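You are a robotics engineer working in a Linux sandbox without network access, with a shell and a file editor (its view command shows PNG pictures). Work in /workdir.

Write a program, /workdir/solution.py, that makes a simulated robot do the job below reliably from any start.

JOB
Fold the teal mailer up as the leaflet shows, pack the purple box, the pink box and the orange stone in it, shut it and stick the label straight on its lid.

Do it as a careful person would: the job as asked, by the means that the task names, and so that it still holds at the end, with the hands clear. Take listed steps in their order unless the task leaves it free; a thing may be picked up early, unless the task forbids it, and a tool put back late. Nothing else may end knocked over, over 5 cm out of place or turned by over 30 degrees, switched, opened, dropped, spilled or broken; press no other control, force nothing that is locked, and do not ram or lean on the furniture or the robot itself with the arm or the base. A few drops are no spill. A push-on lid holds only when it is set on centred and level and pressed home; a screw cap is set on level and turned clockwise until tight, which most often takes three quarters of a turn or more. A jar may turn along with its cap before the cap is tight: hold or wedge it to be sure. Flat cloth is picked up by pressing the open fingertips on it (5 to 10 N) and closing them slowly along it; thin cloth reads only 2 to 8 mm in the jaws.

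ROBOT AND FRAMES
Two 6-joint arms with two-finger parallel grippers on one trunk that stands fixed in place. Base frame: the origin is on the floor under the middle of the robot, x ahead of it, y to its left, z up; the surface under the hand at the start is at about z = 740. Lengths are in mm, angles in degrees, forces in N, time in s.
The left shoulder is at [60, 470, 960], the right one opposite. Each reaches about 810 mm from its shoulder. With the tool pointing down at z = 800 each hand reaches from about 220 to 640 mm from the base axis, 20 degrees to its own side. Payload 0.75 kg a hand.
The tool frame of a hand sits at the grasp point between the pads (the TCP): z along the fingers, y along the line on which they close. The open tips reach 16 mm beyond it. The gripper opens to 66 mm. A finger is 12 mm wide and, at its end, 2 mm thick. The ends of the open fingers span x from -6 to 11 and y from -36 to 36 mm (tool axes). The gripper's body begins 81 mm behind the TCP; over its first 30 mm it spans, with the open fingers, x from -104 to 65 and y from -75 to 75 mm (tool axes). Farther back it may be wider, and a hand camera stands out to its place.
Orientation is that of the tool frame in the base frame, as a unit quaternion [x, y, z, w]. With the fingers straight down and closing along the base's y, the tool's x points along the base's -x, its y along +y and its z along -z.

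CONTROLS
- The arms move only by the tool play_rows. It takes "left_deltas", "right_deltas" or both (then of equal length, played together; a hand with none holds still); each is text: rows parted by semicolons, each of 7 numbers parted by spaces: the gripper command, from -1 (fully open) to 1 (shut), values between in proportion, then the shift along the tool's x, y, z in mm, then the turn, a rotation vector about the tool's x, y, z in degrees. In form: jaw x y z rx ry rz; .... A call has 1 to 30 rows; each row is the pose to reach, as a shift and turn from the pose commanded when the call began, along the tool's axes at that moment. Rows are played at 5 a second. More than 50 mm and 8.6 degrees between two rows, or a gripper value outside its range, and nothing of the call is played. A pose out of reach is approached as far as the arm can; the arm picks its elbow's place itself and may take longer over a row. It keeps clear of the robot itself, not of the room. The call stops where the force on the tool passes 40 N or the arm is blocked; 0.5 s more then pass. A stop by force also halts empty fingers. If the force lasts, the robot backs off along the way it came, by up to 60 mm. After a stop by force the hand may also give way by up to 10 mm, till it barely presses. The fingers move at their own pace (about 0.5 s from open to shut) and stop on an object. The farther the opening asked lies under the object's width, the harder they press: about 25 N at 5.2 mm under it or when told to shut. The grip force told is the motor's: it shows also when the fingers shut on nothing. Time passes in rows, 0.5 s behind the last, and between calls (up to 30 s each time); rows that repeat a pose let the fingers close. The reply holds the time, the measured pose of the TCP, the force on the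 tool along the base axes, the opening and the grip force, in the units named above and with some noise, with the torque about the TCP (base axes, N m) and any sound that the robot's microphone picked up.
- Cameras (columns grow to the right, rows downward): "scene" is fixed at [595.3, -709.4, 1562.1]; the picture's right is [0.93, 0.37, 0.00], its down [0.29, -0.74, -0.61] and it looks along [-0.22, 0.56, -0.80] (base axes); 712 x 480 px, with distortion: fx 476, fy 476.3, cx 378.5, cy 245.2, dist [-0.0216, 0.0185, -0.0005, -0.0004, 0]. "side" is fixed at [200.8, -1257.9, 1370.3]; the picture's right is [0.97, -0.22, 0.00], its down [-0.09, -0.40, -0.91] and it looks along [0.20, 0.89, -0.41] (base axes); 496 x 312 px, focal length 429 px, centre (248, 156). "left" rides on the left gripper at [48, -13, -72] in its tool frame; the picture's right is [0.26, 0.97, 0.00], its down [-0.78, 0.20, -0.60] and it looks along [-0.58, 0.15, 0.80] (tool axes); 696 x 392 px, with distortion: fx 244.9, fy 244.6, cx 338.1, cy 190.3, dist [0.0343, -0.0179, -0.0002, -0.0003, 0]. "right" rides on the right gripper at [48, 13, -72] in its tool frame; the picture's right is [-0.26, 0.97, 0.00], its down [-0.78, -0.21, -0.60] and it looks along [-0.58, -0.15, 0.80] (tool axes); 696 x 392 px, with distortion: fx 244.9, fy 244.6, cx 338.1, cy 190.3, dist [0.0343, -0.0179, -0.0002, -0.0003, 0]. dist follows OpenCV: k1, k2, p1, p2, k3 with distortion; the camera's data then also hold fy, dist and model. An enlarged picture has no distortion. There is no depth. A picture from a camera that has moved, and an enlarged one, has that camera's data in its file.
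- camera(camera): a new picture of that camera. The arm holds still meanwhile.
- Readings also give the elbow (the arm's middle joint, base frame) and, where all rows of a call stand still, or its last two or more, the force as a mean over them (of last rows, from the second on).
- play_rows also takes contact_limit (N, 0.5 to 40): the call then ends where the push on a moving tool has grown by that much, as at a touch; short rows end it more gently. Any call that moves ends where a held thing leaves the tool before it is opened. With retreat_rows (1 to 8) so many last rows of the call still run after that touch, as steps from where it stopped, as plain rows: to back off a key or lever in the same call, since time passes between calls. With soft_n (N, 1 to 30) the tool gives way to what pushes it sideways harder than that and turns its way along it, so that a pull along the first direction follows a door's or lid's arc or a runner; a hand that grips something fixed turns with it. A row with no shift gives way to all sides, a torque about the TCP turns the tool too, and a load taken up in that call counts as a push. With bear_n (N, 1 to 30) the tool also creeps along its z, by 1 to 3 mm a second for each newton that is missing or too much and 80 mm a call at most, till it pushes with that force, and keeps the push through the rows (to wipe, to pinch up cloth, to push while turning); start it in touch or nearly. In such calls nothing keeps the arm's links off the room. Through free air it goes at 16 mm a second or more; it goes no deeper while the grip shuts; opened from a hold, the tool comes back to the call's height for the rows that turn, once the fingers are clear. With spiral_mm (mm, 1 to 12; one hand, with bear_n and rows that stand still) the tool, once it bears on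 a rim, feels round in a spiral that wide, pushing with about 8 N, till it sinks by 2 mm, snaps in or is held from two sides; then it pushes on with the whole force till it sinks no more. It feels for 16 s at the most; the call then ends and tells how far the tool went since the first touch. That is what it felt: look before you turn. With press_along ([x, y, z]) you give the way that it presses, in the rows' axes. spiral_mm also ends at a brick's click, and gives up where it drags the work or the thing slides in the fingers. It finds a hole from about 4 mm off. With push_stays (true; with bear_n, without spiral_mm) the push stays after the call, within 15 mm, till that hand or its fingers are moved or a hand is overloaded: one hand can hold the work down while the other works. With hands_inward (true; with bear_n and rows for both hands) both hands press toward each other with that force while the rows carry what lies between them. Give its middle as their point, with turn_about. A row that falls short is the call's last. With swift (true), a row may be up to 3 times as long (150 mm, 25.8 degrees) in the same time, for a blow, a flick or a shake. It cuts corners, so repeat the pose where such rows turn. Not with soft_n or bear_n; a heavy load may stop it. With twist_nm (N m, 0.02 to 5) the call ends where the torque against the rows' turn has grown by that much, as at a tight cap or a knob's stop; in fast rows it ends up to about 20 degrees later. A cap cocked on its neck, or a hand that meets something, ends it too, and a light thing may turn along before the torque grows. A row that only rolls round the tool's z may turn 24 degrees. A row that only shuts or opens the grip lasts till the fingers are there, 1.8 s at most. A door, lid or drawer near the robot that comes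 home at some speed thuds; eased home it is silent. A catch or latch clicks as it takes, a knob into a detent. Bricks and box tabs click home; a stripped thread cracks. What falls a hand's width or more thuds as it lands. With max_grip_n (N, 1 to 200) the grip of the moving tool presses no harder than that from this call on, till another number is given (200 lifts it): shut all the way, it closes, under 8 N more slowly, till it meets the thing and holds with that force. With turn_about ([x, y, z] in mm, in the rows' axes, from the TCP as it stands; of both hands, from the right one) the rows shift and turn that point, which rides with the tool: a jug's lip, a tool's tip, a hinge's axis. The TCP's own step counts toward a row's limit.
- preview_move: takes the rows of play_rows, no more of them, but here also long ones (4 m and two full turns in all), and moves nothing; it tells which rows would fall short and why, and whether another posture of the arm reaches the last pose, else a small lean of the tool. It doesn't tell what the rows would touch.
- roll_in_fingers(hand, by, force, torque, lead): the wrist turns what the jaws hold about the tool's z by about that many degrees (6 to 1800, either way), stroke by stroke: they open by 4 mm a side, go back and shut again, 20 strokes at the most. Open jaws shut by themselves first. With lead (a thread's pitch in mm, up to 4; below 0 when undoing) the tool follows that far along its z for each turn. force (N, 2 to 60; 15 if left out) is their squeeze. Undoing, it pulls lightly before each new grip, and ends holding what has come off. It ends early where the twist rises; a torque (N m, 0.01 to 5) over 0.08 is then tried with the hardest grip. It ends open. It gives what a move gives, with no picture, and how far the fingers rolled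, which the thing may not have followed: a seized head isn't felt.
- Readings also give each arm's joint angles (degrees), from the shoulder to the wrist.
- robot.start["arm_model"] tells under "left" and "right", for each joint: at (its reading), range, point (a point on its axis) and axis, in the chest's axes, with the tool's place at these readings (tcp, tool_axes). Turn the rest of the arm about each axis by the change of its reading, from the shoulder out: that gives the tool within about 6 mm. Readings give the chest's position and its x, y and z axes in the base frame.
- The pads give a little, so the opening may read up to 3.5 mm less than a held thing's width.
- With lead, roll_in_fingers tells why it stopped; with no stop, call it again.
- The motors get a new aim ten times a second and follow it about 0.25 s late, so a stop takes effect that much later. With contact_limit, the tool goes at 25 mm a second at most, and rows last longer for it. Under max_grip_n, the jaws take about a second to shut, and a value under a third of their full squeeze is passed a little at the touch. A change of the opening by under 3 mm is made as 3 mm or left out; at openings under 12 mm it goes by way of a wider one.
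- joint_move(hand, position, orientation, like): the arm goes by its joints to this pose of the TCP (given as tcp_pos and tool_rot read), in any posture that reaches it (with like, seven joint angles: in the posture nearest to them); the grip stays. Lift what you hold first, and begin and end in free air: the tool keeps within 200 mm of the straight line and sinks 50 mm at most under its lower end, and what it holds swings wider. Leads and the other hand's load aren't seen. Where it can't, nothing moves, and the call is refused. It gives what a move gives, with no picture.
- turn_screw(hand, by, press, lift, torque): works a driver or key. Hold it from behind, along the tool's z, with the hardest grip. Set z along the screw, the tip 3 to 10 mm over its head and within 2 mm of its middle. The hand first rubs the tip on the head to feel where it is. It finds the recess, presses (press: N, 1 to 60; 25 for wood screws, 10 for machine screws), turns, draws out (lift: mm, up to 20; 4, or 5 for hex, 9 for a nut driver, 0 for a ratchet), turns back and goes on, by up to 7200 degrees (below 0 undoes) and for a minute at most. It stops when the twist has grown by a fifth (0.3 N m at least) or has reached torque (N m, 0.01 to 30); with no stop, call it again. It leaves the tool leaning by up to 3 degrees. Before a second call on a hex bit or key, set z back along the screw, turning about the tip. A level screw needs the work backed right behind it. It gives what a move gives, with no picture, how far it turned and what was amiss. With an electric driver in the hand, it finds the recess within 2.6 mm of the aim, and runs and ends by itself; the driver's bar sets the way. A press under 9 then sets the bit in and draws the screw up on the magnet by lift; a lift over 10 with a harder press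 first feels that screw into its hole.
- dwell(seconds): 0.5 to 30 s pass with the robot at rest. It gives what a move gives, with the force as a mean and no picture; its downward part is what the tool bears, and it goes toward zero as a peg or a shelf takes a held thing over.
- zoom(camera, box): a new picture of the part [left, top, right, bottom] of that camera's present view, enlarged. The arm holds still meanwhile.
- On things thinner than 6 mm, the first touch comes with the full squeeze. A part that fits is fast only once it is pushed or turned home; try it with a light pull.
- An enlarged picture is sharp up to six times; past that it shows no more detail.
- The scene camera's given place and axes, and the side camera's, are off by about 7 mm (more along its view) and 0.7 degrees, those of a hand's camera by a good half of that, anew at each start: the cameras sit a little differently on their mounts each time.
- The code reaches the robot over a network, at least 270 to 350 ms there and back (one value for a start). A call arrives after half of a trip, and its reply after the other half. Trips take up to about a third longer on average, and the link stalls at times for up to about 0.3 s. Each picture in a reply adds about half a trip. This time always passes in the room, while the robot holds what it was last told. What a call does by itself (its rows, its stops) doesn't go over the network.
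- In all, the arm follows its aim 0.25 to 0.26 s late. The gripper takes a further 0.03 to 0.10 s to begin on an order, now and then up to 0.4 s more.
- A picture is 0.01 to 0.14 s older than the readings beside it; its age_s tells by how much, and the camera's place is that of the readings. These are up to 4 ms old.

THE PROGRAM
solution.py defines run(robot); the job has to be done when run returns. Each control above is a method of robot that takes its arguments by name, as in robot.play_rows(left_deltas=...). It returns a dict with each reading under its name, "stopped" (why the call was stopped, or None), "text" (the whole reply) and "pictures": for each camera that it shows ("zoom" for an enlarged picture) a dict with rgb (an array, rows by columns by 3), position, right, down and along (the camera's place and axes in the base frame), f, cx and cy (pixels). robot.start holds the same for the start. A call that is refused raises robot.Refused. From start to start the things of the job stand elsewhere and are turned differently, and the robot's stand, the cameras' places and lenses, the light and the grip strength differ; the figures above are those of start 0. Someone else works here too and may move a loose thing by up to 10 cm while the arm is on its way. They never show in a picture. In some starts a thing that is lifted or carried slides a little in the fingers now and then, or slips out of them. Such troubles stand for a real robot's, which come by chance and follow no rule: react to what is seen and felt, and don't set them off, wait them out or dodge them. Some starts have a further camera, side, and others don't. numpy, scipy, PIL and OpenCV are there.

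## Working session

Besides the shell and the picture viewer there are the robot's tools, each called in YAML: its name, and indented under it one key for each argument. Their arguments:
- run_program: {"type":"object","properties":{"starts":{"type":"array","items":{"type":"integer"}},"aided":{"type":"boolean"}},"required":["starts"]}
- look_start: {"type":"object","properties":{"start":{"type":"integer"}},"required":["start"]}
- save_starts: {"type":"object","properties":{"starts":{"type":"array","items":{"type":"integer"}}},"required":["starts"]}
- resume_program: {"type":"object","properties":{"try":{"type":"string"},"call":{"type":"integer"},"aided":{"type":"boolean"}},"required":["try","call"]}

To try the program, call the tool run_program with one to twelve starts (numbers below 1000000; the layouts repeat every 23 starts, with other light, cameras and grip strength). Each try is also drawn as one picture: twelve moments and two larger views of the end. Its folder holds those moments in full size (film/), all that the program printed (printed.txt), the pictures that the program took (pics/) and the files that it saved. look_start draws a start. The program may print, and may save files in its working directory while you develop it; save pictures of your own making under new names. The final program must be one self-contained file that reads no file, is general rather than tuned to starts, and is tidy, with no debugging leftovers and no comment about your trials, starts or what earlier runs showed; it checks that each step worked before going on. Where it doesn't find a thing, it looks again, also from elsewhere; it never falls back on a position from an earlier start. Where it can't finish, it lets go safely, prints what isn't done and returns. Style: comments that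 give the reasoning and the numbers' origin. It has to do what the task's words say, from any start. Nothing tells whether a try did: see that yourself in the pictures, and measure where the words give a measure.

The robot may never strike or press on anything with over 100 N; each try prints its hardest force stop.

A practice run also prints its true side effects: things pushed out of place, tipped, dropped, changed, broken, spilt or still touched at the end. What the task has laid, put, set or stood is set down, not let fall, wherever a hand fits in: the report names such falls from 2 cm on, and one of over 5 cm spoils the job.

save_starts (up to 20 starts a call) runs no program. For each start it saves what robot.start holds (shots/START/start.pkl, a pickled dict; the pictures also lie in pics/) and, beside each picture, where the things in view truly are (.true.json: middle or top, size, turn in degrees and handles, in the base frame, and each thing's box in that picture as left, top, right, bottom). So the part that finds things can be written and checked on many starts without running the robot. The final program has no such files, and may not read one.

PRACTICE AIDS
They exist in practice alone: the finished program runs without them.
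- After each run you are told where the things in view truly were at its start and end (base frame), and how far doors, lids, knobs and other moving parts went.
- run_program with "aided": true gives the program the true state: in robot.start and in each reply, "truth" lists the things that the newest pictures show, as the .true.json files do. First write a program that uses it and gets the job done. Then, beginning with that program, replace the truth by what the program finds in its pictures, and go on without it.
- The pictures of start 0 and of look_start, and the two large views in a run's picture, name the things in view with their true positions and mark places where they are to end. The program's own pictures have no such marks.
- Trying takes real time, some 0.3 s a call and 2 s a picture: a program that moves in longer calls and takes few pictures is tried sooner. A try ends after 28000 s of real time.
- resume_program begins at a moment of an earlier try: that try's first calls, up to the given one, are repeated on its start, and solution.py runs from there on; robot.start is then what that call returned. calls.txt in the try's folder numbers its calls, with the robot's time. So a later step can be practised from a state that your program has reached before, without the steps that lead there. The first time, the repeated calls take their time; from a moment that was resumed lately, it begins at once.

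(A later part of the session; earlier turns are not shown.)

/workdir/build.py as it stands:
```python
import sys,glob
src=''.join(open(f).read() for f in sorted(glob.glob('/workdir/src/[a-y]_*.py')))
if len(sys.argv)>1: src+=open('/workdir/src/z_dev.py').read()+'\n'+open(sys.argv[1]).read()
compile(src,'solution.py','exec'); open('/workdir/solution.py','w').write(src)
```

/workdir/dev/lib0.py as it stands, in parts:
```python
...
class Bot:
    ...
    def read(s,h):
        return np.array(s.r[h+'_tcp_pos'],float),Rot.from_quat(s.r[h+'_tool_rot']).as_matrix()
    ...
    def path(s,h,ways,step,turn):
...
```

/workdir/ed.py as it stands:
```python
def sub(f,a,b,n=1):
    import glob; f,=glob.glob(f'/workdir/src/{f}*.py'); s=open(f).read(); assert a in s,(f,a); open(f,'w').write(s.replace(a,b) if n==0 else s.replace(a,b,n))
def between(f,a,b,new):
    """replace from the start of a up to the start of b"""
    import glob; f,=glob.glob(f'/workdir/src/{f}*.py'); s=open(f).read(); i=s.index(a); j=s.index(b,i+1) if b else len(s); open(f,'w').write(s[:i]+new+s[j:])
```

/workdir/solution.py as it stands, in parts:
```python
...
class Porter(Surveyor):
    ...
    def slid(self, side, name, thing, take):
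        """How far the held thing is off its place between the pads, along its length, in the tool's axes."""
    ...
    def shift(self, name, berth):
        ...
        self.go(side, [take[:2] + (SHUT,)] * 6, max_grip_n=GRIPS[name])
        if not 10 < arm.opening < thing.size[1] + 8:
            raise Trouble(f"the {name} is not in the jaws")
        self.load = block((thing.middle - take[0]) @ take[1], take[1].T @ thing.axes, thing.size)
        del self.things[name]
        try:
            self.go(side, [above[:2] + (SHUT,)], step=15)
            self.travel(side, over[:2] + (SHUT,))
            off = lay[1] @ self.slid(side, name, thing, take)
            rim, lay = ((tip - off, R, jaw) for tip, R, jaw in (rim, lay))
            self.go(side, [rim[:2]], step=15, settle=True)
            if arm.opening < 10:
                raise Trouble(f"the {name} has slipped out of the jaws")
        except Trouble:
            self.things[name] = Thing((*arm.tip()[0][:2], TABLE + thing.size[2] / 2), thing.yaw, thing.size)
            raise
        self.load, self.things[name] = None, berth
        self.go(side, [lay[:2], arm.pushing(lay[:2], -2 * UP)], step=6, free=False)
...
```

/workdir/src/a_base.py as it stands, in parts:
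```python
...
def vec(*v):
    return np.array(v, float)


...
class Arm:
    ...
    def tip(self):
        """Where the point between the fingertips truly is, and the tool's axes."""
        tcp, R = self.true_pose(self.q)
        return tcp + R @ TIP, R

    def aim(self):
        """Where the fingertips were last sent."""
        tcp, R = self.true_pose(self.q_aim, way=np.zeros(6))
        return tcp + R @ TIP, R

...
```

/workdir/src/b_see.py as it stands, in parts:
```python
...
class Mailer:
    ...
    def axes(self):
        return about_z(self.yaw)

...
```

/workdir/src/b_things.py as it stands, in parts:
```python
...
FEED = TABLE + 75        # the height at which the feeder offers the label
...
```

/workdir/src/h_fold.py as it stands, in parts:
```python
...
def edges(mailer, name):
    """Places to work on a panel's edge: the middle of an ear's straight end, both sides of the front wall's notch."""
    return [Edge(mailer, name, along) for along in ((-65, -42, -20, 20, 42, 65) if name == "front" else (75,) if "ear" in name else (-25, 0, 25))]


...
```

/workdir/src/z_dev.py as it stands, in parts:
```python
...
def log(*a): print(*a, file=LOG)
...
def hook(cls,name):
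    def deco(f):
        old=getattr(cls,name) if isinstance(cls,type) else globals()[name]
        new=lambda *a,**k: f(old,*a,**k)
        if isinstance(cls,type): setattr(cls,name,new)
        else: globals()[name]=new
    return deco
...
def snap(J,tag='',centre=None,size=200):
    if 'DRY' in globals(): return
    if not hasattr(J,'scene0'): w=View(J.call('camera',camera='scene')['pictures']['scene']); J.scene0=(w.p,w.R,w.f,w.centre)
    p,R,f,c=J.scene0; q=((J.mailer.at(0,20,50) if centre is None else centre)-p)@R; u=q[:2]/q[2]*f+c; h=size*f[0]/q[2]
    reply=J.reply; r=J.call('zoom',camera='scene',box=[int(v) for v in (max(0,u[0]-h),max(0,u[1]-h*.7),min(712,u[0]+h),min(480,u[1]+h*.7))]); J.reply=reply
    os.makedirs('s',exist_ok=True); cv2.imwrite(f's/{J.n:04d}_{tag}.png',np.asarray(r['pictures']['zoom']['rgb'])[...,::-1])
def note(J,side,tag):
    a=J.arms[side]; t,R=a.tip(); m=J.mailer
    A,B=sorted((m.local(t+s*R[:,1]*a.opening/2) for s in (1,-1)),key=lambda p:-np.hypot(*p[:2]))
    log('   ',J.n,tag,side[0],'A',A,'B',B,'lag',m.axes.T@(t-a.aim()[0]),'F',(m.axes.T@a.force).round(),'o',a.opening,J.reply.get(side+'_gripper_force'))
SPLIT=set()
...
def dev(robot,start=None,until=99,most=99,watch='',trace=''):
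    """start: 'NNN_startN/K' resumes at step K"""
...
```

View /workdir/m.png

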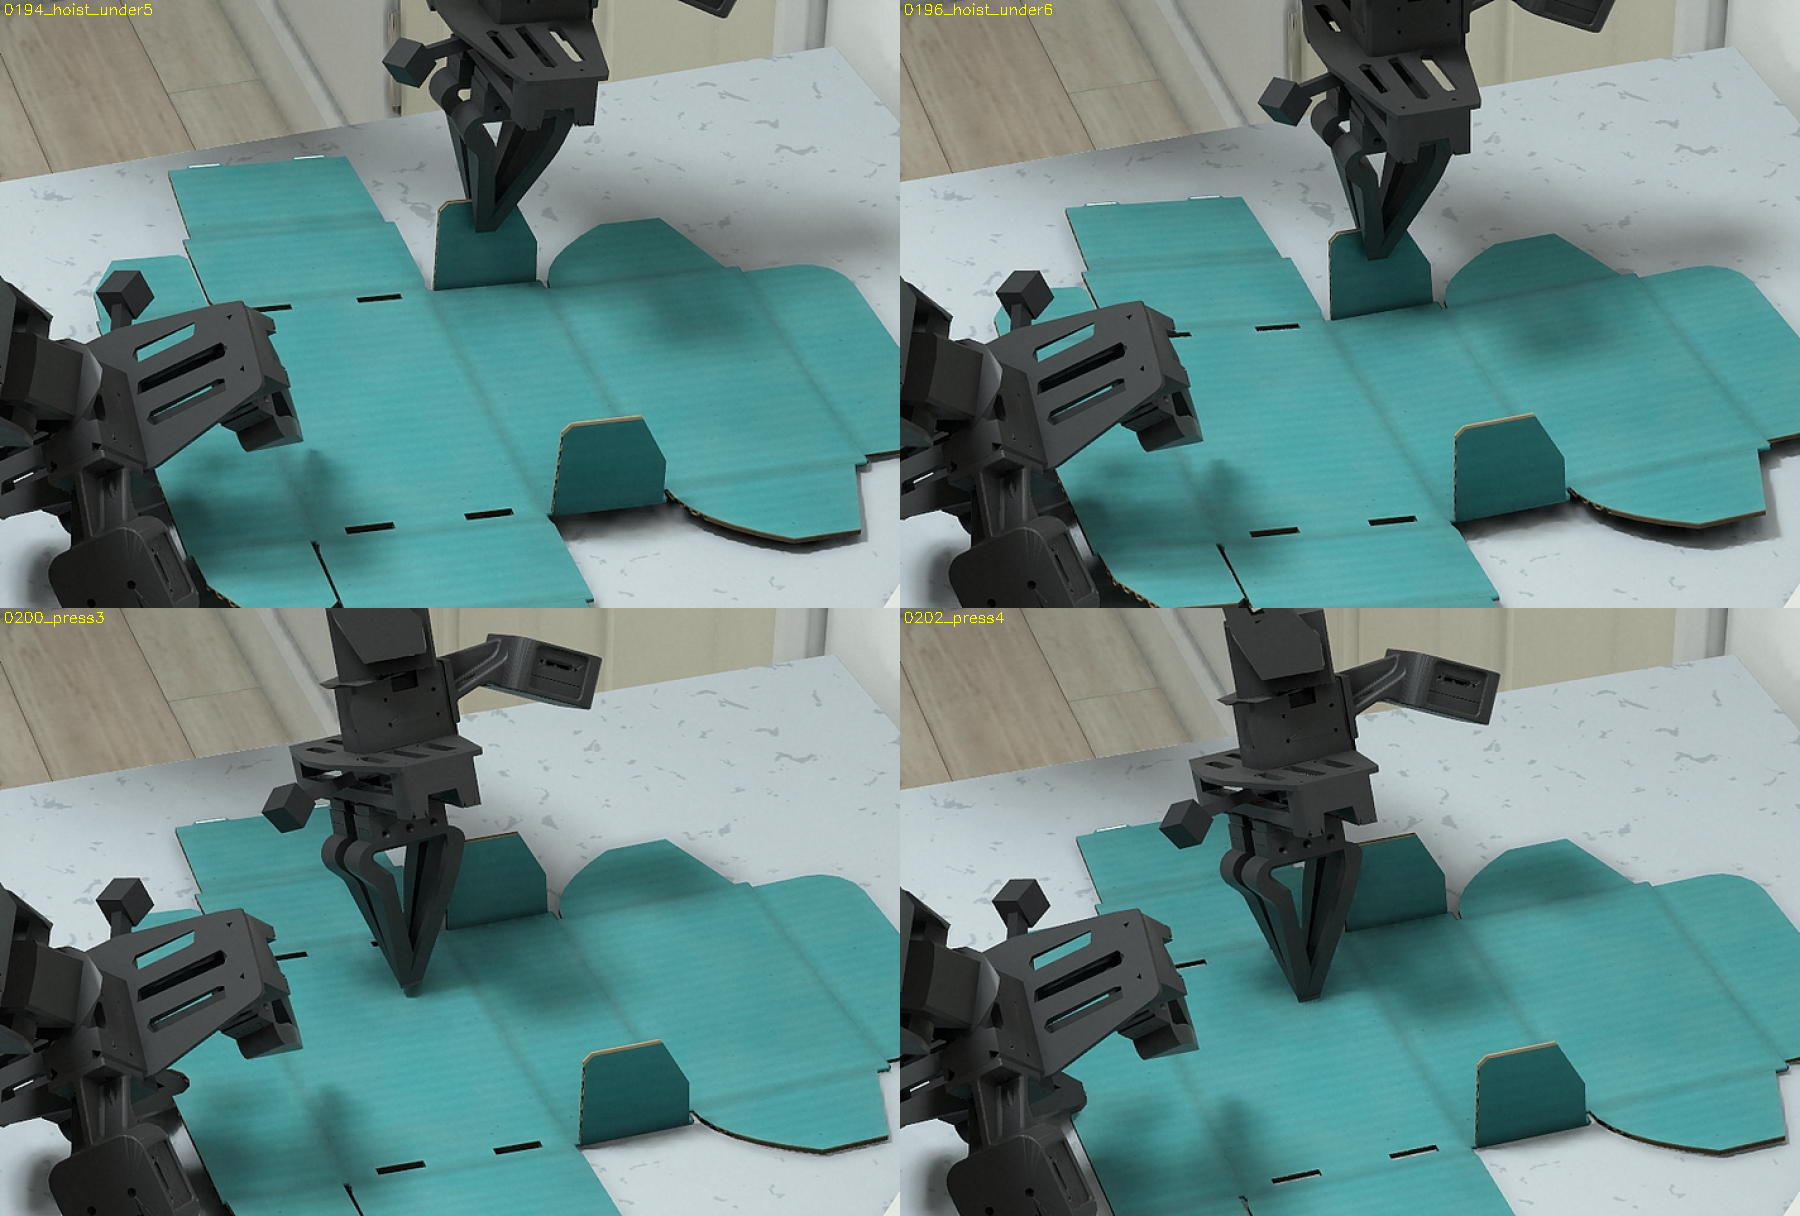

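```bash
cd /workdir && sed -n 1,75p src/b_see.py; grep -n "def leaning" -A14 src/d_shape.py;  grep -n "def low_corner" -A6 src/d_shape.py
```

```text
# ---------------------------------------------------------------- pictures

class View:
    """A picture with its camera. p and R (right, down, along) are the best known true pose."""

    def __init__(self, picture, white=1.0):
        self.readings = None     # of a hand camera: the side, its joint angles and the way they last moved
        self.fingers = False     # and where its own fingers may show
        self.rgb = np.asarray(picture["rgb"])[..., :3]
        self.p = np.array(picture["position"], float)
        self.R = nearest_rotation(np.column_stack([picture["right"], picture["down"], picture["along"]]).astype(float))
        self.f = vec(picture["f"], picture.get("fy", picture["f"]))
        self.centre = vec(picture["cx"], picture["cy"]) - 0.5
        self.dist = np.array(picture.get("dist", np.zeros(5)), float)
        self.balance(white)

    def balance(self, white):
        """Work out the colours, given how grey looks to this camera."""
        smooth = cv2.GaussianBlur((self.rgb / white).astype(np.float32), (0, 0), 0.6)
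        red, green, blue = smooth[..., 0], smooth[..., 1], smooth[..., 2]
        # The card has half as much red as green and blue, under any of the lights; greys give 0.
        self.teal = (0.7 * green + 0.3 * blue - red) / (green + red + 30)
        self.hue = np.log((smooth[..., ::2] + 5) / (smooth[..., 1:2] + 5))
        self.bright = smooth.max(2)
        self.red = red
        # The robot and the feeder are black or dark grey, and tell nothing about what is behind them.
        self.blind = (self.bright < 60) | ((self.bright < 125) & (np.abs(self.hue).max(2) < 0.18))
        self.card = np.where(self.teal > 0.12, 1.0, -1.0 * ~self.blind).astype(np.float32)

    def seen(self, image, points):
        """An image's values at these points of the room; NaN where they are out of view."""
        ahead = (points - self.p) @ self.R[:, 2] > 0.45 * np.linalg.norm(points - self.p, axis=-1)
        return sample(image, np.where(ahead[..., None], self.project(points), -99))

    def project(self, points, p=None, R=None):
        local = (points - (self.p if p is None else p)) @ (self.R if R is None else R)
        depth = np.maximum(local[..., 2], 1e-3)
        x, y = local[..., 0] / depth, local[..., 1] / depth
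        k1, k2, p1, p2, k3 = self.dist
        r = np.minimum(x * x + y * y, 3.2)       # beyond the picture's corners the polynomial folds back
        gain = 1 + r * (k1 + r * (k2 + r * k3))
        return np.stack([x * gain + 2 * p1 * x * y + p2 * (r + 2 * x * x),
                         y * gain + p1 * (r + 2 * y * y) + 2 * p2 * x * y], -1) * self.f + self.centre


def sample(image, pixels):
    """Bilinear lookup; NaN outside the picture."""
    pixels = np.clip(pixels, -1e4, 1e4).astype(np.float32)
    shape = pixels.shape[:-1]
    if pixels.size == 0:
        return np.zeros(shape + image.shape[2:], np.float32)
    grid = pixels if pixels.ndim == 3 else pixels.reshape(-1, 1, 2)
    found = cv2.remap(image.astype(np.float32, copy=False), grid, None, cv2.INTER_LINEAR, borderValue=(np.nan,) * 4)
    return found.reshape(shape + image.shape[2:])


# ---------------------------------------------------------------- the mailer

# The blank in its own frame: origin in the middle of the floor panel, X to the right along the
# box, Y towards the lid. Measured on rectified pictures of the flat card, which is 3 mm thick.
CARD = 3.0
HALF_X, HALF_Y = 93.3, 52.6
TAGS = {"L": -1, "R": 1}


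def mirrored(half):
    return half + [(-x, y) for x, y in half[::-1] if x]


def panels():
    """name: (parent, a point on its crease, the way from the crease into the panel, outline)."""
    made = {
        "floor": (None, (0, 0), (0, 1), mirrored([(HALF_X, -HALF_Y), (HALF_X, HALF_Y)])),
122:def leaning(out, lean, slant=0.0, roll=0.0):
123-    """Tool axes: the fingers down and closing along out, the wrist leaning towards out, then slanted round it."""
124-    return turned(out * slant) @ tool_axes(-UP * cosd(lean) - out * sind(lean), out) @ about_z(roll)
125-
126-
127-def low_corner(R, width=2.2):
128-    """How far a fingertip's lowest corner lies under its middle."""
129-    return 5 * abs(R[2, 0]) + width * abs(R[2, 1])
130-
131-
132-def backed(station, distance, jaw=None):
133-    """The station drawn back along the fingers."""
134-    return station[0] - distance * station[1][:, 2], station[1], station[2] if jaw is None else jaw
135-
136-
127:def low_corner(R, width=2.2):
128-    """How far a fingertip's lowest corner lies under its middle."""
129-    return 5 * abs(R[2, 0]) + width * abs(R[2, 1])
130-
131-
132-def backed(station, distance, jaw=None):
133-    """The station drawn back along the fingers."""
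```

```bash
cd /workdir && sed -n 75,100p src/b_see.py; for d in runs/1[3-5]*_start*/; do [ -f $d/log.txt ] && { n=$(grep -c "the front has not" $d/log.txt); s=$(grep -c "STEP 4 " $d/log.txt); [ $s -gt 0 ] && echo -n "$(basename $d):$n "; }; done; echo
```

```text
        "floor": (None, (0, 0), (0, 1), mirrored([(HALF_X, -HALF_Y), (HALF_X, HALF_Y)])),
        "front": ("floor", (0, -HALF_Y), (0, -1), mirrored([(0, -100), (7, -103), (10, -110), (91, -110), (91, -HALF_Y)])),
        "back": ("floor", (0, HALF_Y), (0, 1), mirrored([(91, HALF_Y), (91, 111.5)])),
        "lid": ("back", (0, 110.7), (0, 1), mirrored([(83, 111.5), (83, 213)])),
        "flap": ("lid", (0, 211.7), (0, 1), mirrored([(78, 213), (78, 240), (76, 250), (71, 257.5), (63, 262.5), (54, 264)])),
    }
    ear = [(91, 55), (135, 55), (139.5, 59), (139.5, 93), (114, 108), (91, 108.5)]
    for tag, s in TAGS.items():
        for name, parent, crease, outline in (
                ("front ear", "front", 90.0, [(x, -y) for x, y in ear]),
                ("back ear", "back", 90.0, ear),
                ("wing", "lid", 82.0, [(83, 113), (100, 118.5), (110, 126.5), (120, 139), (132, 157), (132, 189), (83, 205)]),
                ("outer", "floor", HALF_X, [(HALF_X, -54), (152.5, -54), (152.5, 54), (HALF_X, 54)]),
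                ("top", "outer " + tag, 151.3, [(152.5, -50), (158.2, -49.7), (158.2, 49.7), (152.5, 50)]),
                ("inner", "top " + tag, 158.2, [(158.2, -49.7), (215.2, -46.7), (215.2, 46.7), (158.2, 49.7)])):
            made[f"{name} {tag}"] = (parent, (s * crease, 0), (s, 0), [(s * x, y) for x, y in outline])
    return {name: (parent, vec(*at, 0), vec(*way, 0), np.array(outline, float))
            for name, (parent, at, way, outline) in made.items()}


PANELS = panels()


def rim_samples():
    """For each panel, points every 4 mm round it, their outward normals, and whether the edge is cut there or creased."""
    found = {}
138_start71:0 138_start72:0 138_start73:0 138_start75:1 138_start76:0 138_start77:0 138_start78:0 145_start74:0 145_start79:0 145_start80:1 145_start81:0 145_start82:0 145_start83:1 146_start84:0 146_start85:1 146_start86:0 146_start87:0 146_start88:0 146_start89:0 148_start95:1 151_start100:0 151_start101:0 151_start96:0 151_start97:3 151_start98:0 151_start99:0 152_start97:1 
```

```bash
cd /workdir && cat > /tmp/e.py <<'E'
from ed import *
sub('h_','(-65, -42, -20, 20, 42, 65)','(-65, -48, -32, 32, 48, 65)')
sub('h_',"the middle of an ear's straight end, both sides of the front wall's notch.","the middle of an ear's straight end, and well to either side of the front wall's notch.")
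sub('f_','''            off = lay[1] @ self.slid(side, name, thing, take)
''','''            off = lay[1] @ self.slid(side, name, thing, take) if thing.size[0] < 100 else 0      # else its ends are out of view
''')
E
PYTHONPATH=. python3 /tmp/e.py && cat > x.py <<'E'
def run(robot):
    dev(robot,'151_start97/4',until=5,most=3,trace='hoist_under sweep press')
E
python3 build.py x.py; cat src/j_label.py; grep -n "STEP 20" -A14 runs/151_start96/log.txt | cut -c1-250
```

```text
# ---------------------------------------------------------------- the label

TAB = 38                 # its free edge bends up about a line this far in
LID = 59.6               # the shut lid's face above the table
# The label's middle: a little to the right as in the leaflet, and 2 mm behind the lid's middle, as it creeps forward when pressed.
STUCK = vec(18, 3.5, LID + 3)


def label_station(middle, axes, corner, bend, skew, roll, opening=0.0, depth=0.0):
    """The hand at a front corner of the flat label, with that corner bent up into the plane of the pads.

    The fingers lie in that plane, turned by skew from straight ahead. Open jaws have their lower finger under the flat corner."""
    plane = axes @ turned(vec(-bend, 0, 0))
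    under = max(0.0, TAB * sind(bend) + 5 - opening / 2) if opening else 0.0
    tip = middle + axes @ vec(corner * 39, TAB - LABEL[1] / 2, 0) + plane @ vec(0, 16 - TAB + depth, -under)
    return tip, plane @ about_z(-skew) @ tool_axes(vec(0, 1, 0), UP) @ about_z(roll), jaw_for(opening)


def label_ways(mailer, label):
    """Ways to peel the label off by a corner, which alone frees it, and to rest it on the lid.

    With the pinched corner some 30 mm up, the rear edge lies on the lid but does not stick yet."""
    feeder = vec(*label.middle[:2], FEED), label.axes
    for corner, skew, roll, take, lay in itertools.product((1, -1), (-15, 0, 15, 30, 45, 60, 75), (0, 180), (20, 30, 40, 50, 60), (30, 40, 50)):
        hold = (corner, take, -corner * skew, roll)
        opening, depth = min(66, 2 * TAB * sind(take) + 14), TAB * (1 - cosd(take))
        grip = label_station(*feeder, *hold)
        laid = (mailer.at(*STUCK + (corner * 43, -33.5, 11 + 0.4 * lay)), label_station(0, mailer.axes, corner, lay, -corner * skew, roll)[1], SHUT)
        yield (take + lay + abs(skew - 15)) / 10, [label_station(*feeder, *hold, opening, depth - 45), label_station(*feeder, *hold, opening, depth),
                                                   grip, raised(grip, 90), raised(laid, 90), laid, backed(laid, 40, jaw_for(20))]


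def find_stuck_label(view, mailer):
    """Where the white label lies on the teal lid, and how well it matched.

    While it is held only its rear edge is down, so that edge alone gives the exact place."""
    def evidence(points):
        return np.nan_to_num(view.seen(-view.card, points + UP * (TABLE + STUCK[2])))

    whole = [(-1, oblong(*LABEL / 2 + (8, 3))), (1, oblong(*LABEL / 2)), (0.1, oblong(*LABEL / 2 - 7))]
    score, place, yaw = match(evidence, [whole], region(mailer.at(*STUCK), 40), mailer.yaw + np.arange(-36, 37, 3), 2)
    rear = [(-1, oblong(56, 38, 49)), (1, oblong(50, 38, 46))]
    sharp, *exact = match(evidence, [rear], region(place, 12), yaw + np.arange(-8, 8.1, 0.5), 0.5)
    # The edge scores 0.9 with teal all along behind it, and 0.5 where it overhangs the lid.
    place, yaw = exact if sharp > 0.77 else (place + 5 * mailer.axes[:2, 1], yaw)
    return Thing((*place, TABLE + STUCK[2]), yaw, (*LABEL, 1)), score


class Labeller(Closer):
    def tack_ways(self, side, mailer):
        """Ways to press the shut fingers on the label's rear edge, which does not draw it out of place."""
        spot = mailer.at(*STUCK + (0, 35, 0))
        home = unit((self.arms[side].points[1] - spot) * (1, 1, 0))
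        for heading, lean, roll in itertools.product((0, -40, 40, -80, 80), (10, 25, 40), (0, 90, -90)):
            station = (spot, leaning(about_z(heading) @ home, lean, 0, roll), SHUT)
            yield lean / 8 + abs(heading) / 40, [raised(station, 60), station]

    def plan_label(self, mailer):
        """One hand brings the label; the other tacks it down, or it would stay on the finger."""
        ways = list(label_ways(mailer, self.things["label"]))
        return cheapest(self.pair(side, ways, [*PANELS, "label"], self.tack_ways(other_side(side), mailer), PANELS, [mailer]) for side in SIDES)

    def spot_label(self):
        middle, side = self.things["label"].middle, side_of(self.things["label"])
        self.park(other_side(side))
        for distance in (230, 330):
            label, score = find_label(self.peer(side, middle, distance), region(middle, 130))
            if score > FOUND:
                self.things.update(label=label, feeder=feeder_of(label))
                return
        raise Trouble("the label is not on its feeder")

    def see_label(self, side):
        """The label's middle, how far that is off its place along the mailer's axes, and the turn that would set it straight.

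        Lid and label are measured in one picture, so that the camera's errors cancel."""
        for distance, slant in ((290, 0), (330, 20), (380, 35)):
            view = self.peer(side, self.mailer.at(0, 0, LID), distance, slant)
            self.mailer = fit_mailer(self.mailer, [view], {"x": 6, "y": 6, "yaw": 1.5}, (0.1, 0.02))[0]
            label, score = find_stuck_label(view, self.mailer)
            if score > FOUND:
                return label.middle, self.mailer.local(label.middle) - STUCK, wrap(self.mailer.yaw - label.yaw)
        raise Trouble("the label is not on the lid")

    def lay_label(self):
        self.spot_label()
        side, stations, _ = self.staged(self.plan_label, "bring the label")
        _, at, grip, up, over, laid, _ = stations
        helper = other_side(side)
        self.approach(side, stations)
        self.go(side, [at], step=8, settle=True)
        self.go(side, [grip] * 4, step=5, glide=True, max_grip_n=200)
        self.go(side, [raised(grip, 25)], step=3)
        self.go(side, [up], step=8)
        self.travel(side, over)
        self.go(side, [raised(laid, 40)], step=15)
        for tries_left in range(5, -1, -1):
            self.go(side, [laid], step=4, turn=3, settle=True)
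            middle, off, turn = self.see_label(helper)
            if not tries_left or (abs(off[0]) < 5 and abs(off[1]) < 2 and abs(turn) < 1.3):
                break
            tip, R = self.arms[side].tip()
            tip = middle - 0.7 * self.mailer.axes @ off + about_z(turn) @ (tip - middle)       # the whole step would overshoot
            laid = (vec(*tip[:2], laid[0][2]), about_z(turn) @ R, SHUT)
        self.press(helper, self.choose(helper, self.tack_ways(helper, self.mailer), self.around(helper, PANELS), "tack the label"))
        self.go(side, [backed(laid, 0, jaw_for(10))] * 3)
        self.go(side, [backed(laid, 40, jaw_for(10))], step=3)
        self.lift_off(helper)
        self.park(side)
        del self.things["label"]

    def smooth_ways(self, side):
        """Ways to dab the whole label, from the tack outwards. Wiping would drag the light box along."""
        spots = [(x, y) for y in (35, 0, -35) for x in (0, -21, -41, 21, 41)]
        for cost, (_, (_, R, _)) in self.tack_ways(side, self.mailer):
            dabs = [(self.mailer.at(*STUCK + (x, y, y / 30 - 2)), R, SHUT) for x, y in spots]
            yield cost + 40 * (1 + R[2, 2]), [raised(dabs[0], 60)] + dabs

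    def smooth(self):
        self.locate()
        _, side, stations = cheapest((cost, side, stations) for side in SIDES
                                     for cost, stations in [self.best(side, self.smooth_ways(side), self.around(side, PANELS, others=[]))])
        if stations is None:
            raise Trouble("the hands have no room to press the label on")
        self.approach(side, stations)
        for dab in stations[1:]:
            pressed = self.arms[side].pushing(dab, -12 * UP)
            self.go(side, [raised(dab, 8), dab, pressed, pressed, pressed], step=8, free=False)
            self.go(side, [dab, raised(dab, 8)], step=8, free=False)
        self.go(side, [raised(dab, 70)])
        self.see_shut()
        _, off, turn = self.see_label(side)
        if abs(turn) > 5 or abs(off[1] + 2) > 7:
            raise Trouble("the label does not sit straight on the lid")
103:STEP 20 @498 laying the label on the lid t=0 cpu=117
104-    502 label [ 0. -1.  0.] (array([-1.4, -3.5, -3. ]), np.float64(-0.5))
105-    502 plan bring the label 21r
106-  ! 505 stopped in row 14 (right hand): the force on the tool passed its limit at 40 N (the readings are from after the stop); the commanded pose is now the measured one None 
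107-  TROUBLE 507 the right arm stopped short: stopped in row 14 (right hand): the force on the tool passed its limit at 40 N (the readings are from after the stop); the commanded pose is now the measured one ['lay_label', 'go', 'play', 'send']
108-    515 loc (384,4,-91) d1 e(2.2,1.0,0.0) 652:0.90 li96/91
109-    519 label [3. 1. 0.] (array([-0.7, -3.2, -3. ]), np.float64(0.5))
110-    519 plan bring the label 23r
111-    531 stuck [20.1 -0.5 62.6] -1.0 0.72 (383,4,-91) tray[ 1. -1.  1.]0.8 (array([22.,  0., 78.]), np.float64(-0.2))
112-    535 stuck [19.   2.5 62.6] 0.0 0.76 (383,4,-91) tray[ 1. -1.  1.]0.7 (array([20.,  3., 79.]), np.float64(0.7))
113-STEP 21 @543 pressing the label on t=1564 cpu=120
114-    547 loc (384,4,-91) d1 e(1.9,0.6,-0.7) 594:0.81 li99/91
115-    584 loc (384,4,-91) d0 e(2.0,0.5,-0.6) 605:0.82 li101/92
116-    586 stuck [21.5  0.  62.6] 0.5 0.91 (380,3,-90) tray[-0.  2.  1.]0.4 (array([18.,  1., 59.]), np.float64(0.4))
117-END 22 @586
```

resume_program:
  try: "151_start97"
  call: 169
  aided: true

```text
start 97: the program ran to its end; ended at 593 s after 39 calls; force stops 0; side effects: none; picture: runs/153_start97/film.png
truly, at the start (base frame, mm): teal mailer middle [394.0, -1.0, 741.0], turned 12.0 degrees; purple box middle [337.0, 313.0, 748.0], turned 18.0 degrees; teal mailer inside top [393.0, 3.0, 743.0], turned 12.0 degrees; pink box middle [319.0, -443.0, 748.0], turned 2.0 degrees; orange stone middle [356.0, -308.0, 749.0], turned -178.0 degrees; label middle [438.0, -372.0, 815.0], turned -74.0 degrees; label feeder middle [473.0, -362.0, 777.0], turned -74.0 degrees; teal mailer back wall middle [376.0, 79.0, 741.0], turned to -0.0 degrees (shut 90.0, open 0.0); teal mailer left back ear middle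 [266.0, 53.0, 741.0], turned to 0.0 degrees (shut 90.0, open 0.0); teal mailer lid middle [359.0, 157.0, 741.0], turned to -0.0 degrees (shut 90.0, open 0.0); teal mailer left lid wing middle [258.0, 135.0, 741.0], turned to 0.0 degrees (shut 90.0, open 0.0); teal mailer left outer wall middle [274.0, -27.0, 741.0], turned to -0.0 degrees (shut 90.0, open 0.0); teal mailer left wall top middle [242.0, -34.0, 741.0], turned to -0.0 degrees (shut 90.0, open 0.0); teal mailer right back ear middle [486.0, 102.0, 741.0], turned to 0.0 degrees (shut 90.0, open 0.0); teal mailer front wall middle [411.0, -80.0, 741.0], turned to -0.0 degrees (shut 90.0, open 0.0); teal mailer right lid wing middle [459.0, 179.0, 741.0], turned to 0.0 degrees (shut 90.0, open 0.0)
truly, at the end (base frame, mm): teal mailer middle [433.0, 32.0, 742.0], turned -91.0 degrees; purple box middle [292.0, -536.0, 748.0], turned 0.0 degrees; teal mailer inside top [437.0, 32.0, 743.0], turned -91.0 degrees; pink box middle [319.0, -443.0, 748.0], turned 2.0 degrees; orange stone middle [356.0, -308.0, 749.0], turned -178.0 degrees; label middle [438.0, -372.0, 815.0], turned -74.0 degrees; label feeder middle [473.0, -362.0, 777.0], turned -74.0 degrees; teal mailer left inner wall middle [435.0, 218.0, 742.0], turned to 0.5 degrees (shut 90.0, open 0.0); teal mailer left front ear middle [371.0, 145.0, 767.0], turned to -1.1 degrees (shut 90.0, open 0.0); teal mailer left wall top middle [434.0, 187.0, 742.0], turned to 0.7 degrees (shut 90.0, open 0.0); teal mailer right inner wall middle [430.0, -155.0, 742.0], turned to 0.8 degrees (shut 90.0, open 0.0); teal mailer left outer wall middle [434.0, 154.0, 742.0], turned to -0.0 degrees (shut 90.0, open 0.0); teal mailer right front ear middle [369.0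, -80.0, 767.0], turned to -1.1 degrees (shut 90.0, open 0.0); teal mailer right wall top middle [431.0, -123.0, 742.0], turned to 1.0 degrees (shut 90.0, open 0.0); mailer leaflet middle [666.0, -364.0, 873.0], turned -89.0 degrees; teal mailer left back ear middle [514.0, 122.0, 764.0], turned to 86.5 degrees (shut 90.0, open 0.0)
truly, parts that move: teal mailer back wall turns from 90 (shut) to 0 (open) degrees: -0 at the start, -0.1 to 5.8 on the way, 0 at the end; teal mailer left back ear turns from 90 (shut) to 0 (open) degrees: 0 at the start, 0 to 91.6 on the way, 86.5 at the end; teal mailer lid turns from 90 (shut) to 0 (open) degrees: -0 at the start, -0 to 2 on the way, 0.5 at the end; teal mailer left lid wing turns from 90 (shut) to 0 (open) degrees: 0 at the start, 0 to 1.1 on the way, 1.1 at the end; teal mailer left outer wall turns from 90 (shut) to 0 (open) degrees: -0 at the start, -0 to 2.9 on the way, -0 at the end; teal mailer left wall top turns from 90 (shut) to 0 (open) degrees: -0 at the start, -0 to 0.7 on the way, 0.7 at the end; teal mailer right back ear turns from 90 (shut) to 0 (open) degrees: 0 at the start, 0 to 90.4 on the way, 90.3 at the end; teal mailer front wall turns from 90 (shut) to 0 (open) degrees: -0 at the start, -0 to 135.9 on the way, 69.7 at the end
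```

```bash
cd /workdir && cat runs/153_start97/log.txt | cut -c1-200; cat > x.py <<'E'
def run(robot):
    SPLIT.add('lay_label6')
    PREVIEW.add('lay_label')
    @hook(Labeller,'travel')
    def _(old,J,side,st,*a,**k):
        old(J,side,st,*a,**k)
    @hook(None,'snap')
    def _(old,J,tag='',centre=None,size=200): old(J,tag,J.things['label'].middle,140)
    dev(robot,'151_start96/20',until=21,most=1,watch='lay_label')
E
python3 build.py x.py; sed -n 500,510p runs/151_start96/calls.txt | cut -c1-700
```

```text
STEP 4 @169 folding the front t=468 cpu=0
    169 carry (383,25,-91) -> (430,30,-90)
    174 hold left [-88.  80.  33.] 1.8
    180 loc (430,30,-90) d0 e(6.3,-1.2,0.9) 574:0.95 beL86/87
    180 plan fold the front infl 34r
    187 hoist_under3 l A [-91.9  84.6  49.1] B [-90.1  84.6  49.2] lag [ 0.5  0.  -0.2] F [-5. -5.  0.] o 1.8 33.0
    188 hoist_under4 r A [  25.2 -118.9    7.2] B [ 44.2 -71.6  39.1] lag [ 2.1  1.1 -0.3] F [ 4. -2.  3.] o 60.1 0.0
    189 hoist_under5 r A [ 24.3 -92.7   6.7] B [ 42.8 -45.3  38.7] lag [ 0.9 -0.1 -0.8] F [ 3. -2.  2.] o 60.1 0.0
    190 hoist_under6 l A [-94.1  82.6  34.5] B [-92.3  82.6  34.6] lag [-1.6  1.7  1.3] F [ 6.  6. -2.] o 1.8 33.2
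    193 press3 l A [-1.1 31.4 12.5] B [-1.1 31.4 12.5] lag [-1.   0.4  0.5] F [-4. -5.  3.] o 0.0 25.7
    194 press4 l A [-0.4 30.8  5.4] B [-0.4 30.8  5.4] lag [11.9 22.7 35.2] F [ 5.  8. 20.] o 0.0 25.5
    195 sweep5 r A [ 22.  -94.6   4.7] B [ 39.7 -46.7  37.6] lag [ -8.4 -13.8  -4.3] F [-1. -4. -2.] o 60.8 2.5
    196 sweep6 r A [48.9 27.3 65.3] B [ 30.4 -19.8  32.9] lag [ -9.8 -12.2   1.6] F [ 7. -8.  8.] o 60.1 0.7
    197 sweep10 r A [ 40.7 -66.4 101.2] B [ 60.3 -19.8 133.6] lag [ 2.2 -1.  -2.2] F [-1. -1. -4.] o 60.1 0.0
    204 loc (437,30,-90) d6 e(3.7,-1.7,0.6) 655:0.87 fr70/70
END 5 @204
500 1430.2 s play_rows
501 1434.7 s play_rows
502 1435.1 s camera
503 1441.9 s play_rows
504 1444.0 s play_rows
505 1447.7 s play_rows
506 1448.9 s joint_move
507 1450.0 s joint_move
508 1450.3 s camera
509 1450.9 s zoom
510 1454.3 s play_rows
```

```bash
cd /workdir && cat > x.py <<'E'
def run(robot):
    @hook(None,'snap')
    def _(old,J,tag='',centre=None,size=200): old(J,tag,J.things['label'].middle,120)
    @hook(None,'note')
    def _(old,J,side,tag):
        a=J.arms[side]; t,R=a.tip(); L=J.things['label']; loc=lambda p:(p-vec(*L.middle[:2],FEED))@L.axes
        log('   ',J.n,tag,side[0],'tips',*[loc(t+s*R[:,1]*a.opening/2) for s in (1,-1)],'z',L.axes.T@R[:,2]*100,'y',L.axes.T@R[:,1]*100,'lag',L.axes.T@(t-a.aim()[0]),'F',(L.axes.T@a.force).round(),'o',a.opening)
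    @hook(Rig,'play')
    def _(old,J,side,path,settle=False,**k):
        if k.get('max_grip_n')==200 and len(path)>8:
            for i in range(0,len(path),3):
                try: old(J,side,path[i:i+3],False,**k)
                finally: note(J,side,'close%d'%i); snap(J,'close%d'%i)
            raise Enough
        old(J,side,path,settle,**k)
    dev(robot,'151_start96/20',until=21,most=1,watch='lay_label')
E
python3 build.py x.py; grep -n "FEED\b" src/b_things.py; grep -n "def feeder_of" -A8 src/*.py
```

```text
8:FEED = TABLE + 75        # the height at which the feeder offers the label
134:        return np.nan_to_num(view.seen(light, points + UP * FEED))
142:    return Thing((*place, FEED - 3), yaw, (*LABEL, 8)), score - 0.25
192:    return Thing((*(label.middle + label.axes @ vec(0, 41, 0))[:2], (TABLE + FEED) / 2), label.yaw, (120, 110, FEED - TABLE))
src/b_things.py:190:def feeder_of(label):
src/b_things.py-191-    """The label overhangs the feeder's front."""
src/b_things.py-192-    return Thing((*(label.middle + label.axes @ vec(0, 41, 0))[:2], (TABLE + FEED) / 2), label.yaw, (120, 110, FEED - TABLE))
```

resume_program:
  try: "151_start96"
  call: 498
  aided: true

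```text
start 96: the program ran to its end; ended at 1459 s after 22 calls; force stops 0; side effects: parcel label is still touched; picture: runs/154_start96/film.png
truly, at the start (base frame, mm): teal mailer middle [301.0, -17.0, 741.0], turned -107.0 degrees; purple box middle [244.0, 231.0, 748.0], turned 1.0 degrees; teal mailer inside top [305.0, -18.0, 743.0], turned -107.0 degrees; pink box middle [230.0, -417.0, 748.0], turned 86.0 degrees; orange stone middle [429.0, -262.0, 749.0], turned 146.0 degrees; label middle [331.0, -420.0, 815.0], turned -68.0 degrees; teal mailer front wall middle [224.0, 6.0, 741.0], turned to -0.0 degrees (shut 90.0, open 0.0); label feeder middle [365.0, -406.0, 777.0], turned -68.0 degrees; teal mailer back wall middle [380.0, -41.0, 741.0], turned to -0.0 degrees (shut 90.0, open 0.0); teal mailer left outer wall middle [337.0, 100.0, 741.0], turned to -0.0 degrees (shut 90.0, open 0.0); teal mailer right outer wall middle [266.0, -134.0, 741.0], turned to -0.0 degrees (shut 90.0, open 0.0); teal mailer left front ear middle [258.0, 114.0, 741.0], turned to -0.0 degrees (shut 90.0, open 0.0); teal mailer right front ear middle [192.0, -102.0, 741.0], turned to -0.0 degrees (shut 90.0, open 0.0); teal mailer left back ear middle [411.0, 67.0, 741.0], turned to 0.0 degrees (shut 90.0, open 0.0); teal mailer right back ear middle [345.0, -149.0, 741.0], turned to 0.0 degrees (shut 90.0, open 0.0); teal mailer left wall top middle [347.0, 131.0, 741.0], turned to 0.0 degrees (shut 90.0, open 0.0)
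truly, at the end (base frame, mm): teal mailer middle [382.0, 3.0, 741.0], turned -91.0 degrees; purple box middle [388.0, 8.0, 751.0], turned 89.0 degrees; teal mailer inside top [386.0, 3.0, 743.0], turned -91.0 degrees; pink box middle [387.0, -33.0, 767.0], turned -2.0 degrees; orange stone middle [391.0, 32.0, 768.0], turned -90.0 degrees; label middle [331.0, -417.0, 829.0], turned -68.0 degrees; label feeder middle [366.0, -406.0, 777.0], turned -68.0 degrees; mailer leaflet middle [601.0, -383.0, 873.0], turned -89.0 degrees; teal mailer left wall top middle [383.0, 94.0, 800.0], turned to 89.3 degrees (shut 90.0, open 0.0); teal mailer right wall top middle [381.0, -87.0, 800.0], turned to 89.0 degrees (shut 90.0, open 0.0); teal mailer right outer wall middle [381.0, -90.0, 771.0], turned to 89.5 degrees (shut 90.0, open 0.0); teal mailer right front ear middle [351.0, -86.0, 769.0], turned to 89.4 degrees (shut 90.0, open 0.0); teal mailer left front ear middle [353.0, 94.0, 769.0], turned to 89.4 degrees (shut 90.0, open 0.0); teal mailer left outer wall middle [383.0, 97.0, 771.0], turned to 89.5 degrees (shut 90.0, open 0.0); teal mailer right inner wall middle [381.0, -83.0, 771.0], turned to 90.3 degrees (shut 90.0, open 0.0); teal mailer right back ear middle [410.0, -87.0, 769.0], turned to 89.5 degrees (shut 90.0, open 0.0)
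truly, parts that move: teal mailer front wall turns from 90 (shut) to 0 (open) degrees: -0 at the start, -0.8 to 128.8 on the way, 89.2 at the end; teal mailer back wall turns from 90 (shut) to 0 (open) degrees: -0 at the start, -10.4 to 92.6 on the way, 91.2 at the end; teal mailer left outer wall turns from 90 (shut) to 0 (open) degrees: -0 at the start, -0 to 90.4 on the way, 89.5 at the end; teal mailer right outer wall turns from 90 (shut) to 0 (open) degrees: -0 at the start, -0 to 90.4 on the way, 89.5 at the end; teal mailer left front ear turns from 90 (shut) to 0 (open) degrees: -0 at the start, -0 to 172 on the way, 89.4 at the end; teal mailer right front ear turns from 90 (shut) to 0 (open) degrees: -0 at the start, -0 to 168.5 on the way, 89.4 at the end; teal mailer left back ear turns from 90 (shut) to 0 (open) degrees: 0 at the start, 0 to 166.3 on the way, 89.4 at the end; teal mailer right back ear turns from 90 (shut) to 0 (open) degrees: 0 at the start, 0 to 171.4 on the way, 89.5 at the end
While laying the label on the lid: .
```

```bash
cd /workdir && cat runs/154_start96/log.txt | cut -c1-220; python3 mont.py 3 620 runs/154_start96/s/*.png; cat mont.py | head -20
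```

```text
STEP 20 @498 laying the label on the lid t=1418 cpu=1
    502 label [ 0. -1.  0.] (array([-1.4, -2.8, -3. ]), np.float64(0.0))
    502 plan bring the label 21r
    505 lay_label6 r tips [40.  15.3 16.5] [ 39.7 -41.6 -16.2] z [-25.7  48.3 -83.7] y [ 0.4 86.7 49.9] lag [0.8 0.6 0. ] F [ 4.  2. -3.] o 65.6
         tray[ 1. -1.  1.]-0.1 feL89 tL89 feR89 beR90 oR90 tR89 iR90 wR90
    508 close0 r tips [37.   6.3 15.5] [ 37.  -38.3  -9.7] z [-26.6  47.4 -84. ] y [ 0.  87.1 49.1] lag [-2.  -1.1 -1.3] F [ 1.  3. -4.] o 51.2
    510 close3 r tips [37.6 -1.4 16.1] [ 37.3 -34.2  -2.3] z [-26.4  47.6 -83.9] y [ 0.8 87.1 49.1] lag [-1.5 -1.8 -1.4] F [-0.  1. -3.] o 37.6
    512 close6 r tips [38.4 -7.5 17.2] [ 38.3 -27.6   5.7] z [-25.9  48.  -83.8] y [ 0.5 86.8 49.6] lag [-0.7 -0.4 -0.8] F [ 2.  1. -4.] o 23.2
    514 close9 r tips [ 37.3 -15.3  18.2] [ 37.3 -22.6  14. ] z [-26.5  48.  -83.6] y [ 0.5 86.8 49.7] lag [-1.7 -0.7 -0.3] F [ 1.  3. -3.] o 8.4
    516 close12 r tips [ 36.9 -22.6  15.7] [ 36.9 -22.6  15.7] z [-26.4  47.2 -84.1] y [-0.6 87.1 49.1] lag [-2.1 -3.6 -3.4] F [2. 0. 0.] o 0.0
    518 close15 r tips [ 36.7 -22.8  15.9] [ 36.7 -22.8  15.9] z [-26.4  47.2 -84.1] y [-0.6 87.1 49.1] lag [-2.3 -3.8 -3.2] F [ 2. -0. -0.] o 0.0
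    519 lay_label7 r tips [ 36.7 -22.8  15.9] [ 36.7 -22.8  15.9] z [-26.4  47.2 -84.1] y [-0.6 87.1 49.1] lag [-2.3 -3.8 -3.2] F [ 2. -0. -0.] o 0.0
  TROUBLE 519  ['lay_label', 'go']
import sys,cv2,numpy as np,glob
# mont.py cols width files...
cols=int(sys.argv[1]); w=int(sys.argv[2]); fs=sys.argv[3:]
ims=[]
for f in fs:
    i=cv2.imread(f); i=cv2.resize(i,(w,int(i.shape[0]*w/i.shape[1])),interpolation=cv2.INTER_AREA)
    cv2.putText(i,f.split('/')[-1][:-4],(3,14),0,.5,(0,255,255),1); ims.append(i)
rows=[]
for k in range(0,len(ims),cols):
    r=ims[k:k+cols]; h=max(i.shape[0] for i in r)
    r=[np.pad(i,((0,h-i.shape[0]),(0,0),(0,0))) for i in r]+[np.zeros((h,w,3),np.uint8)]*(cols-len(r))
    rows.append(np.hstack(r))
cv2.imwrite('/workdir/m.png',np.vstack(rows))
```

View /workdir/m.png

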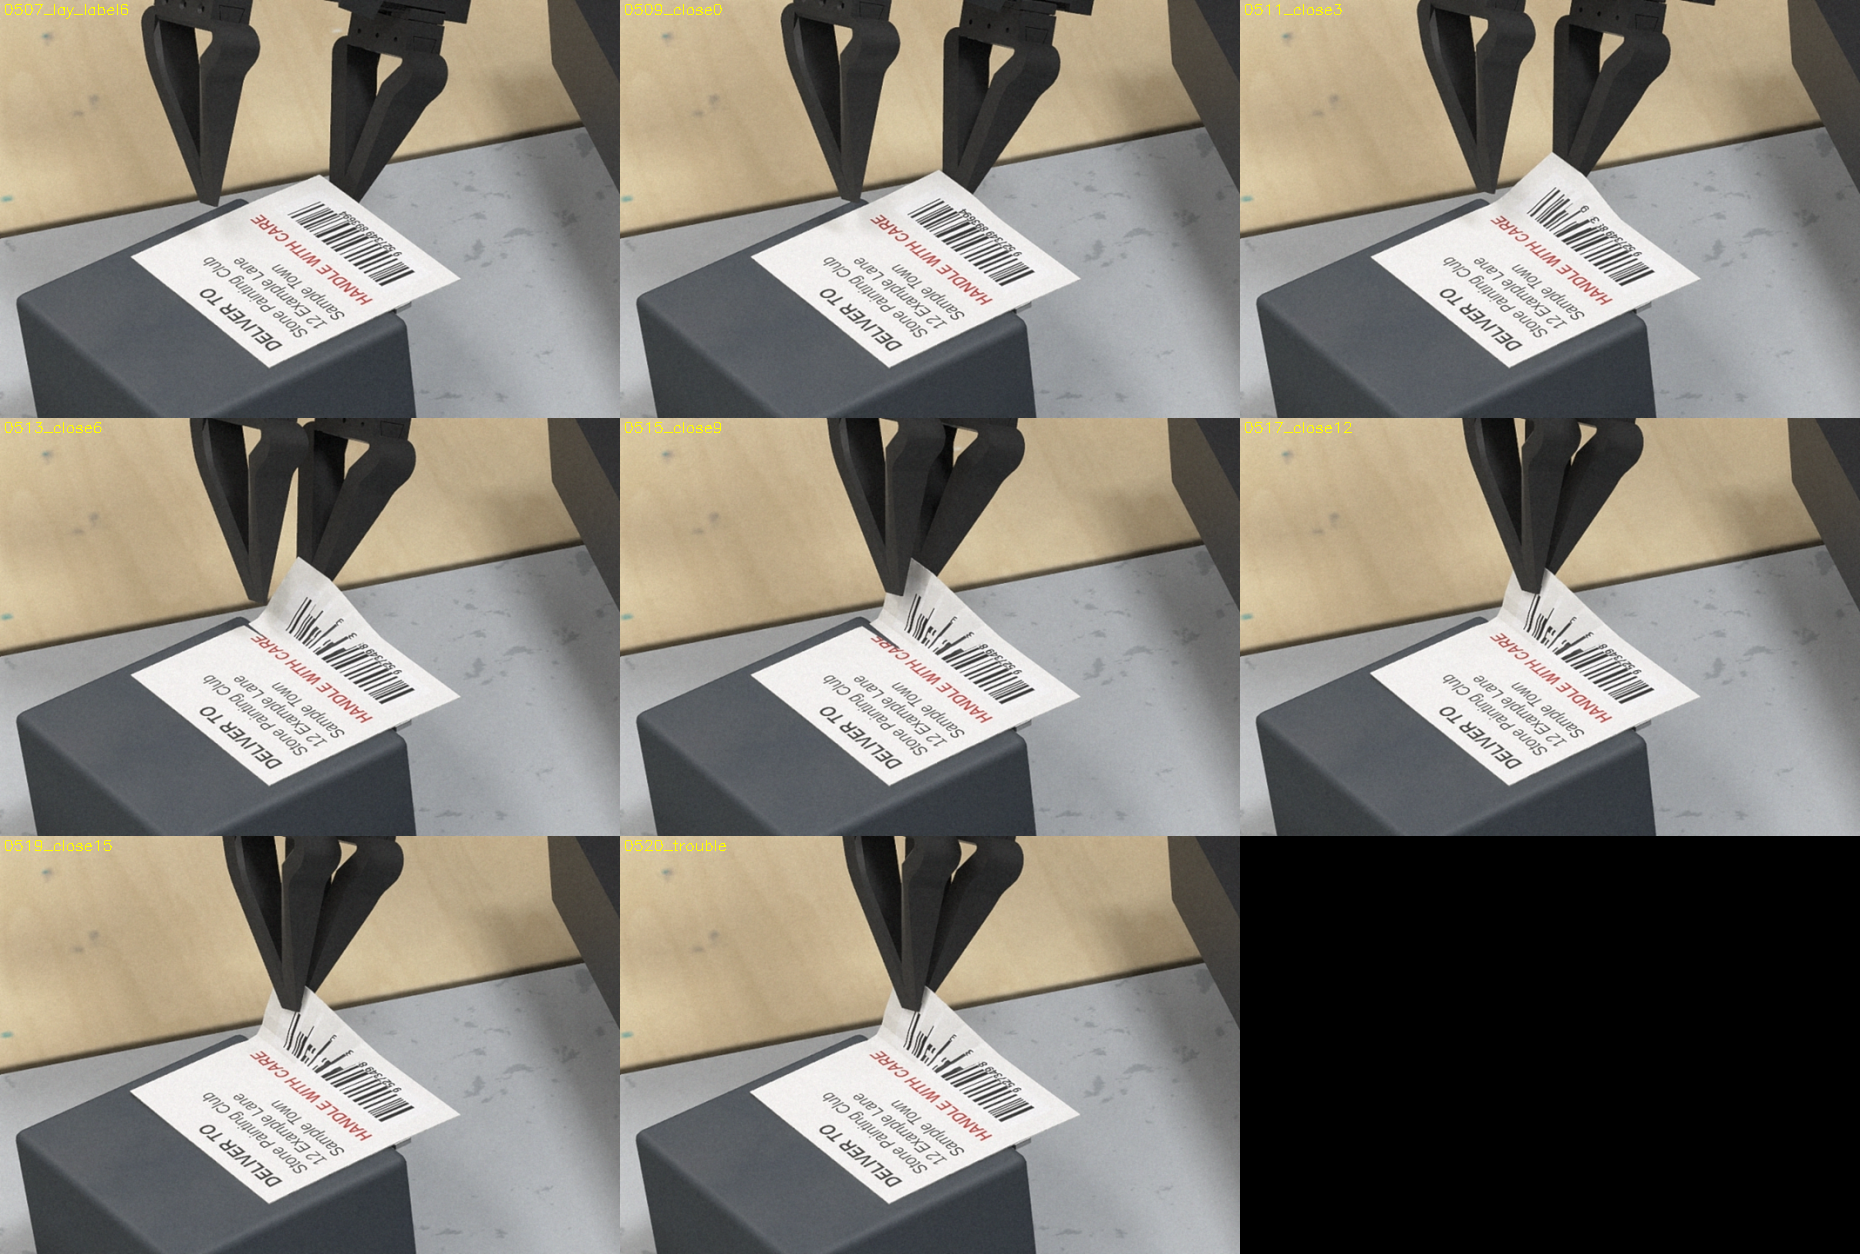

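```bash
cd /workdir && python3 build.py && python3 -c "import ast;ast.parse(open('solution.py').read())" && cp solution.py cand_155.py && wc solution.py && grep -c "pickle\|open(" solution.py
```

```text
  2732  19243 146882 solution.py
0
```

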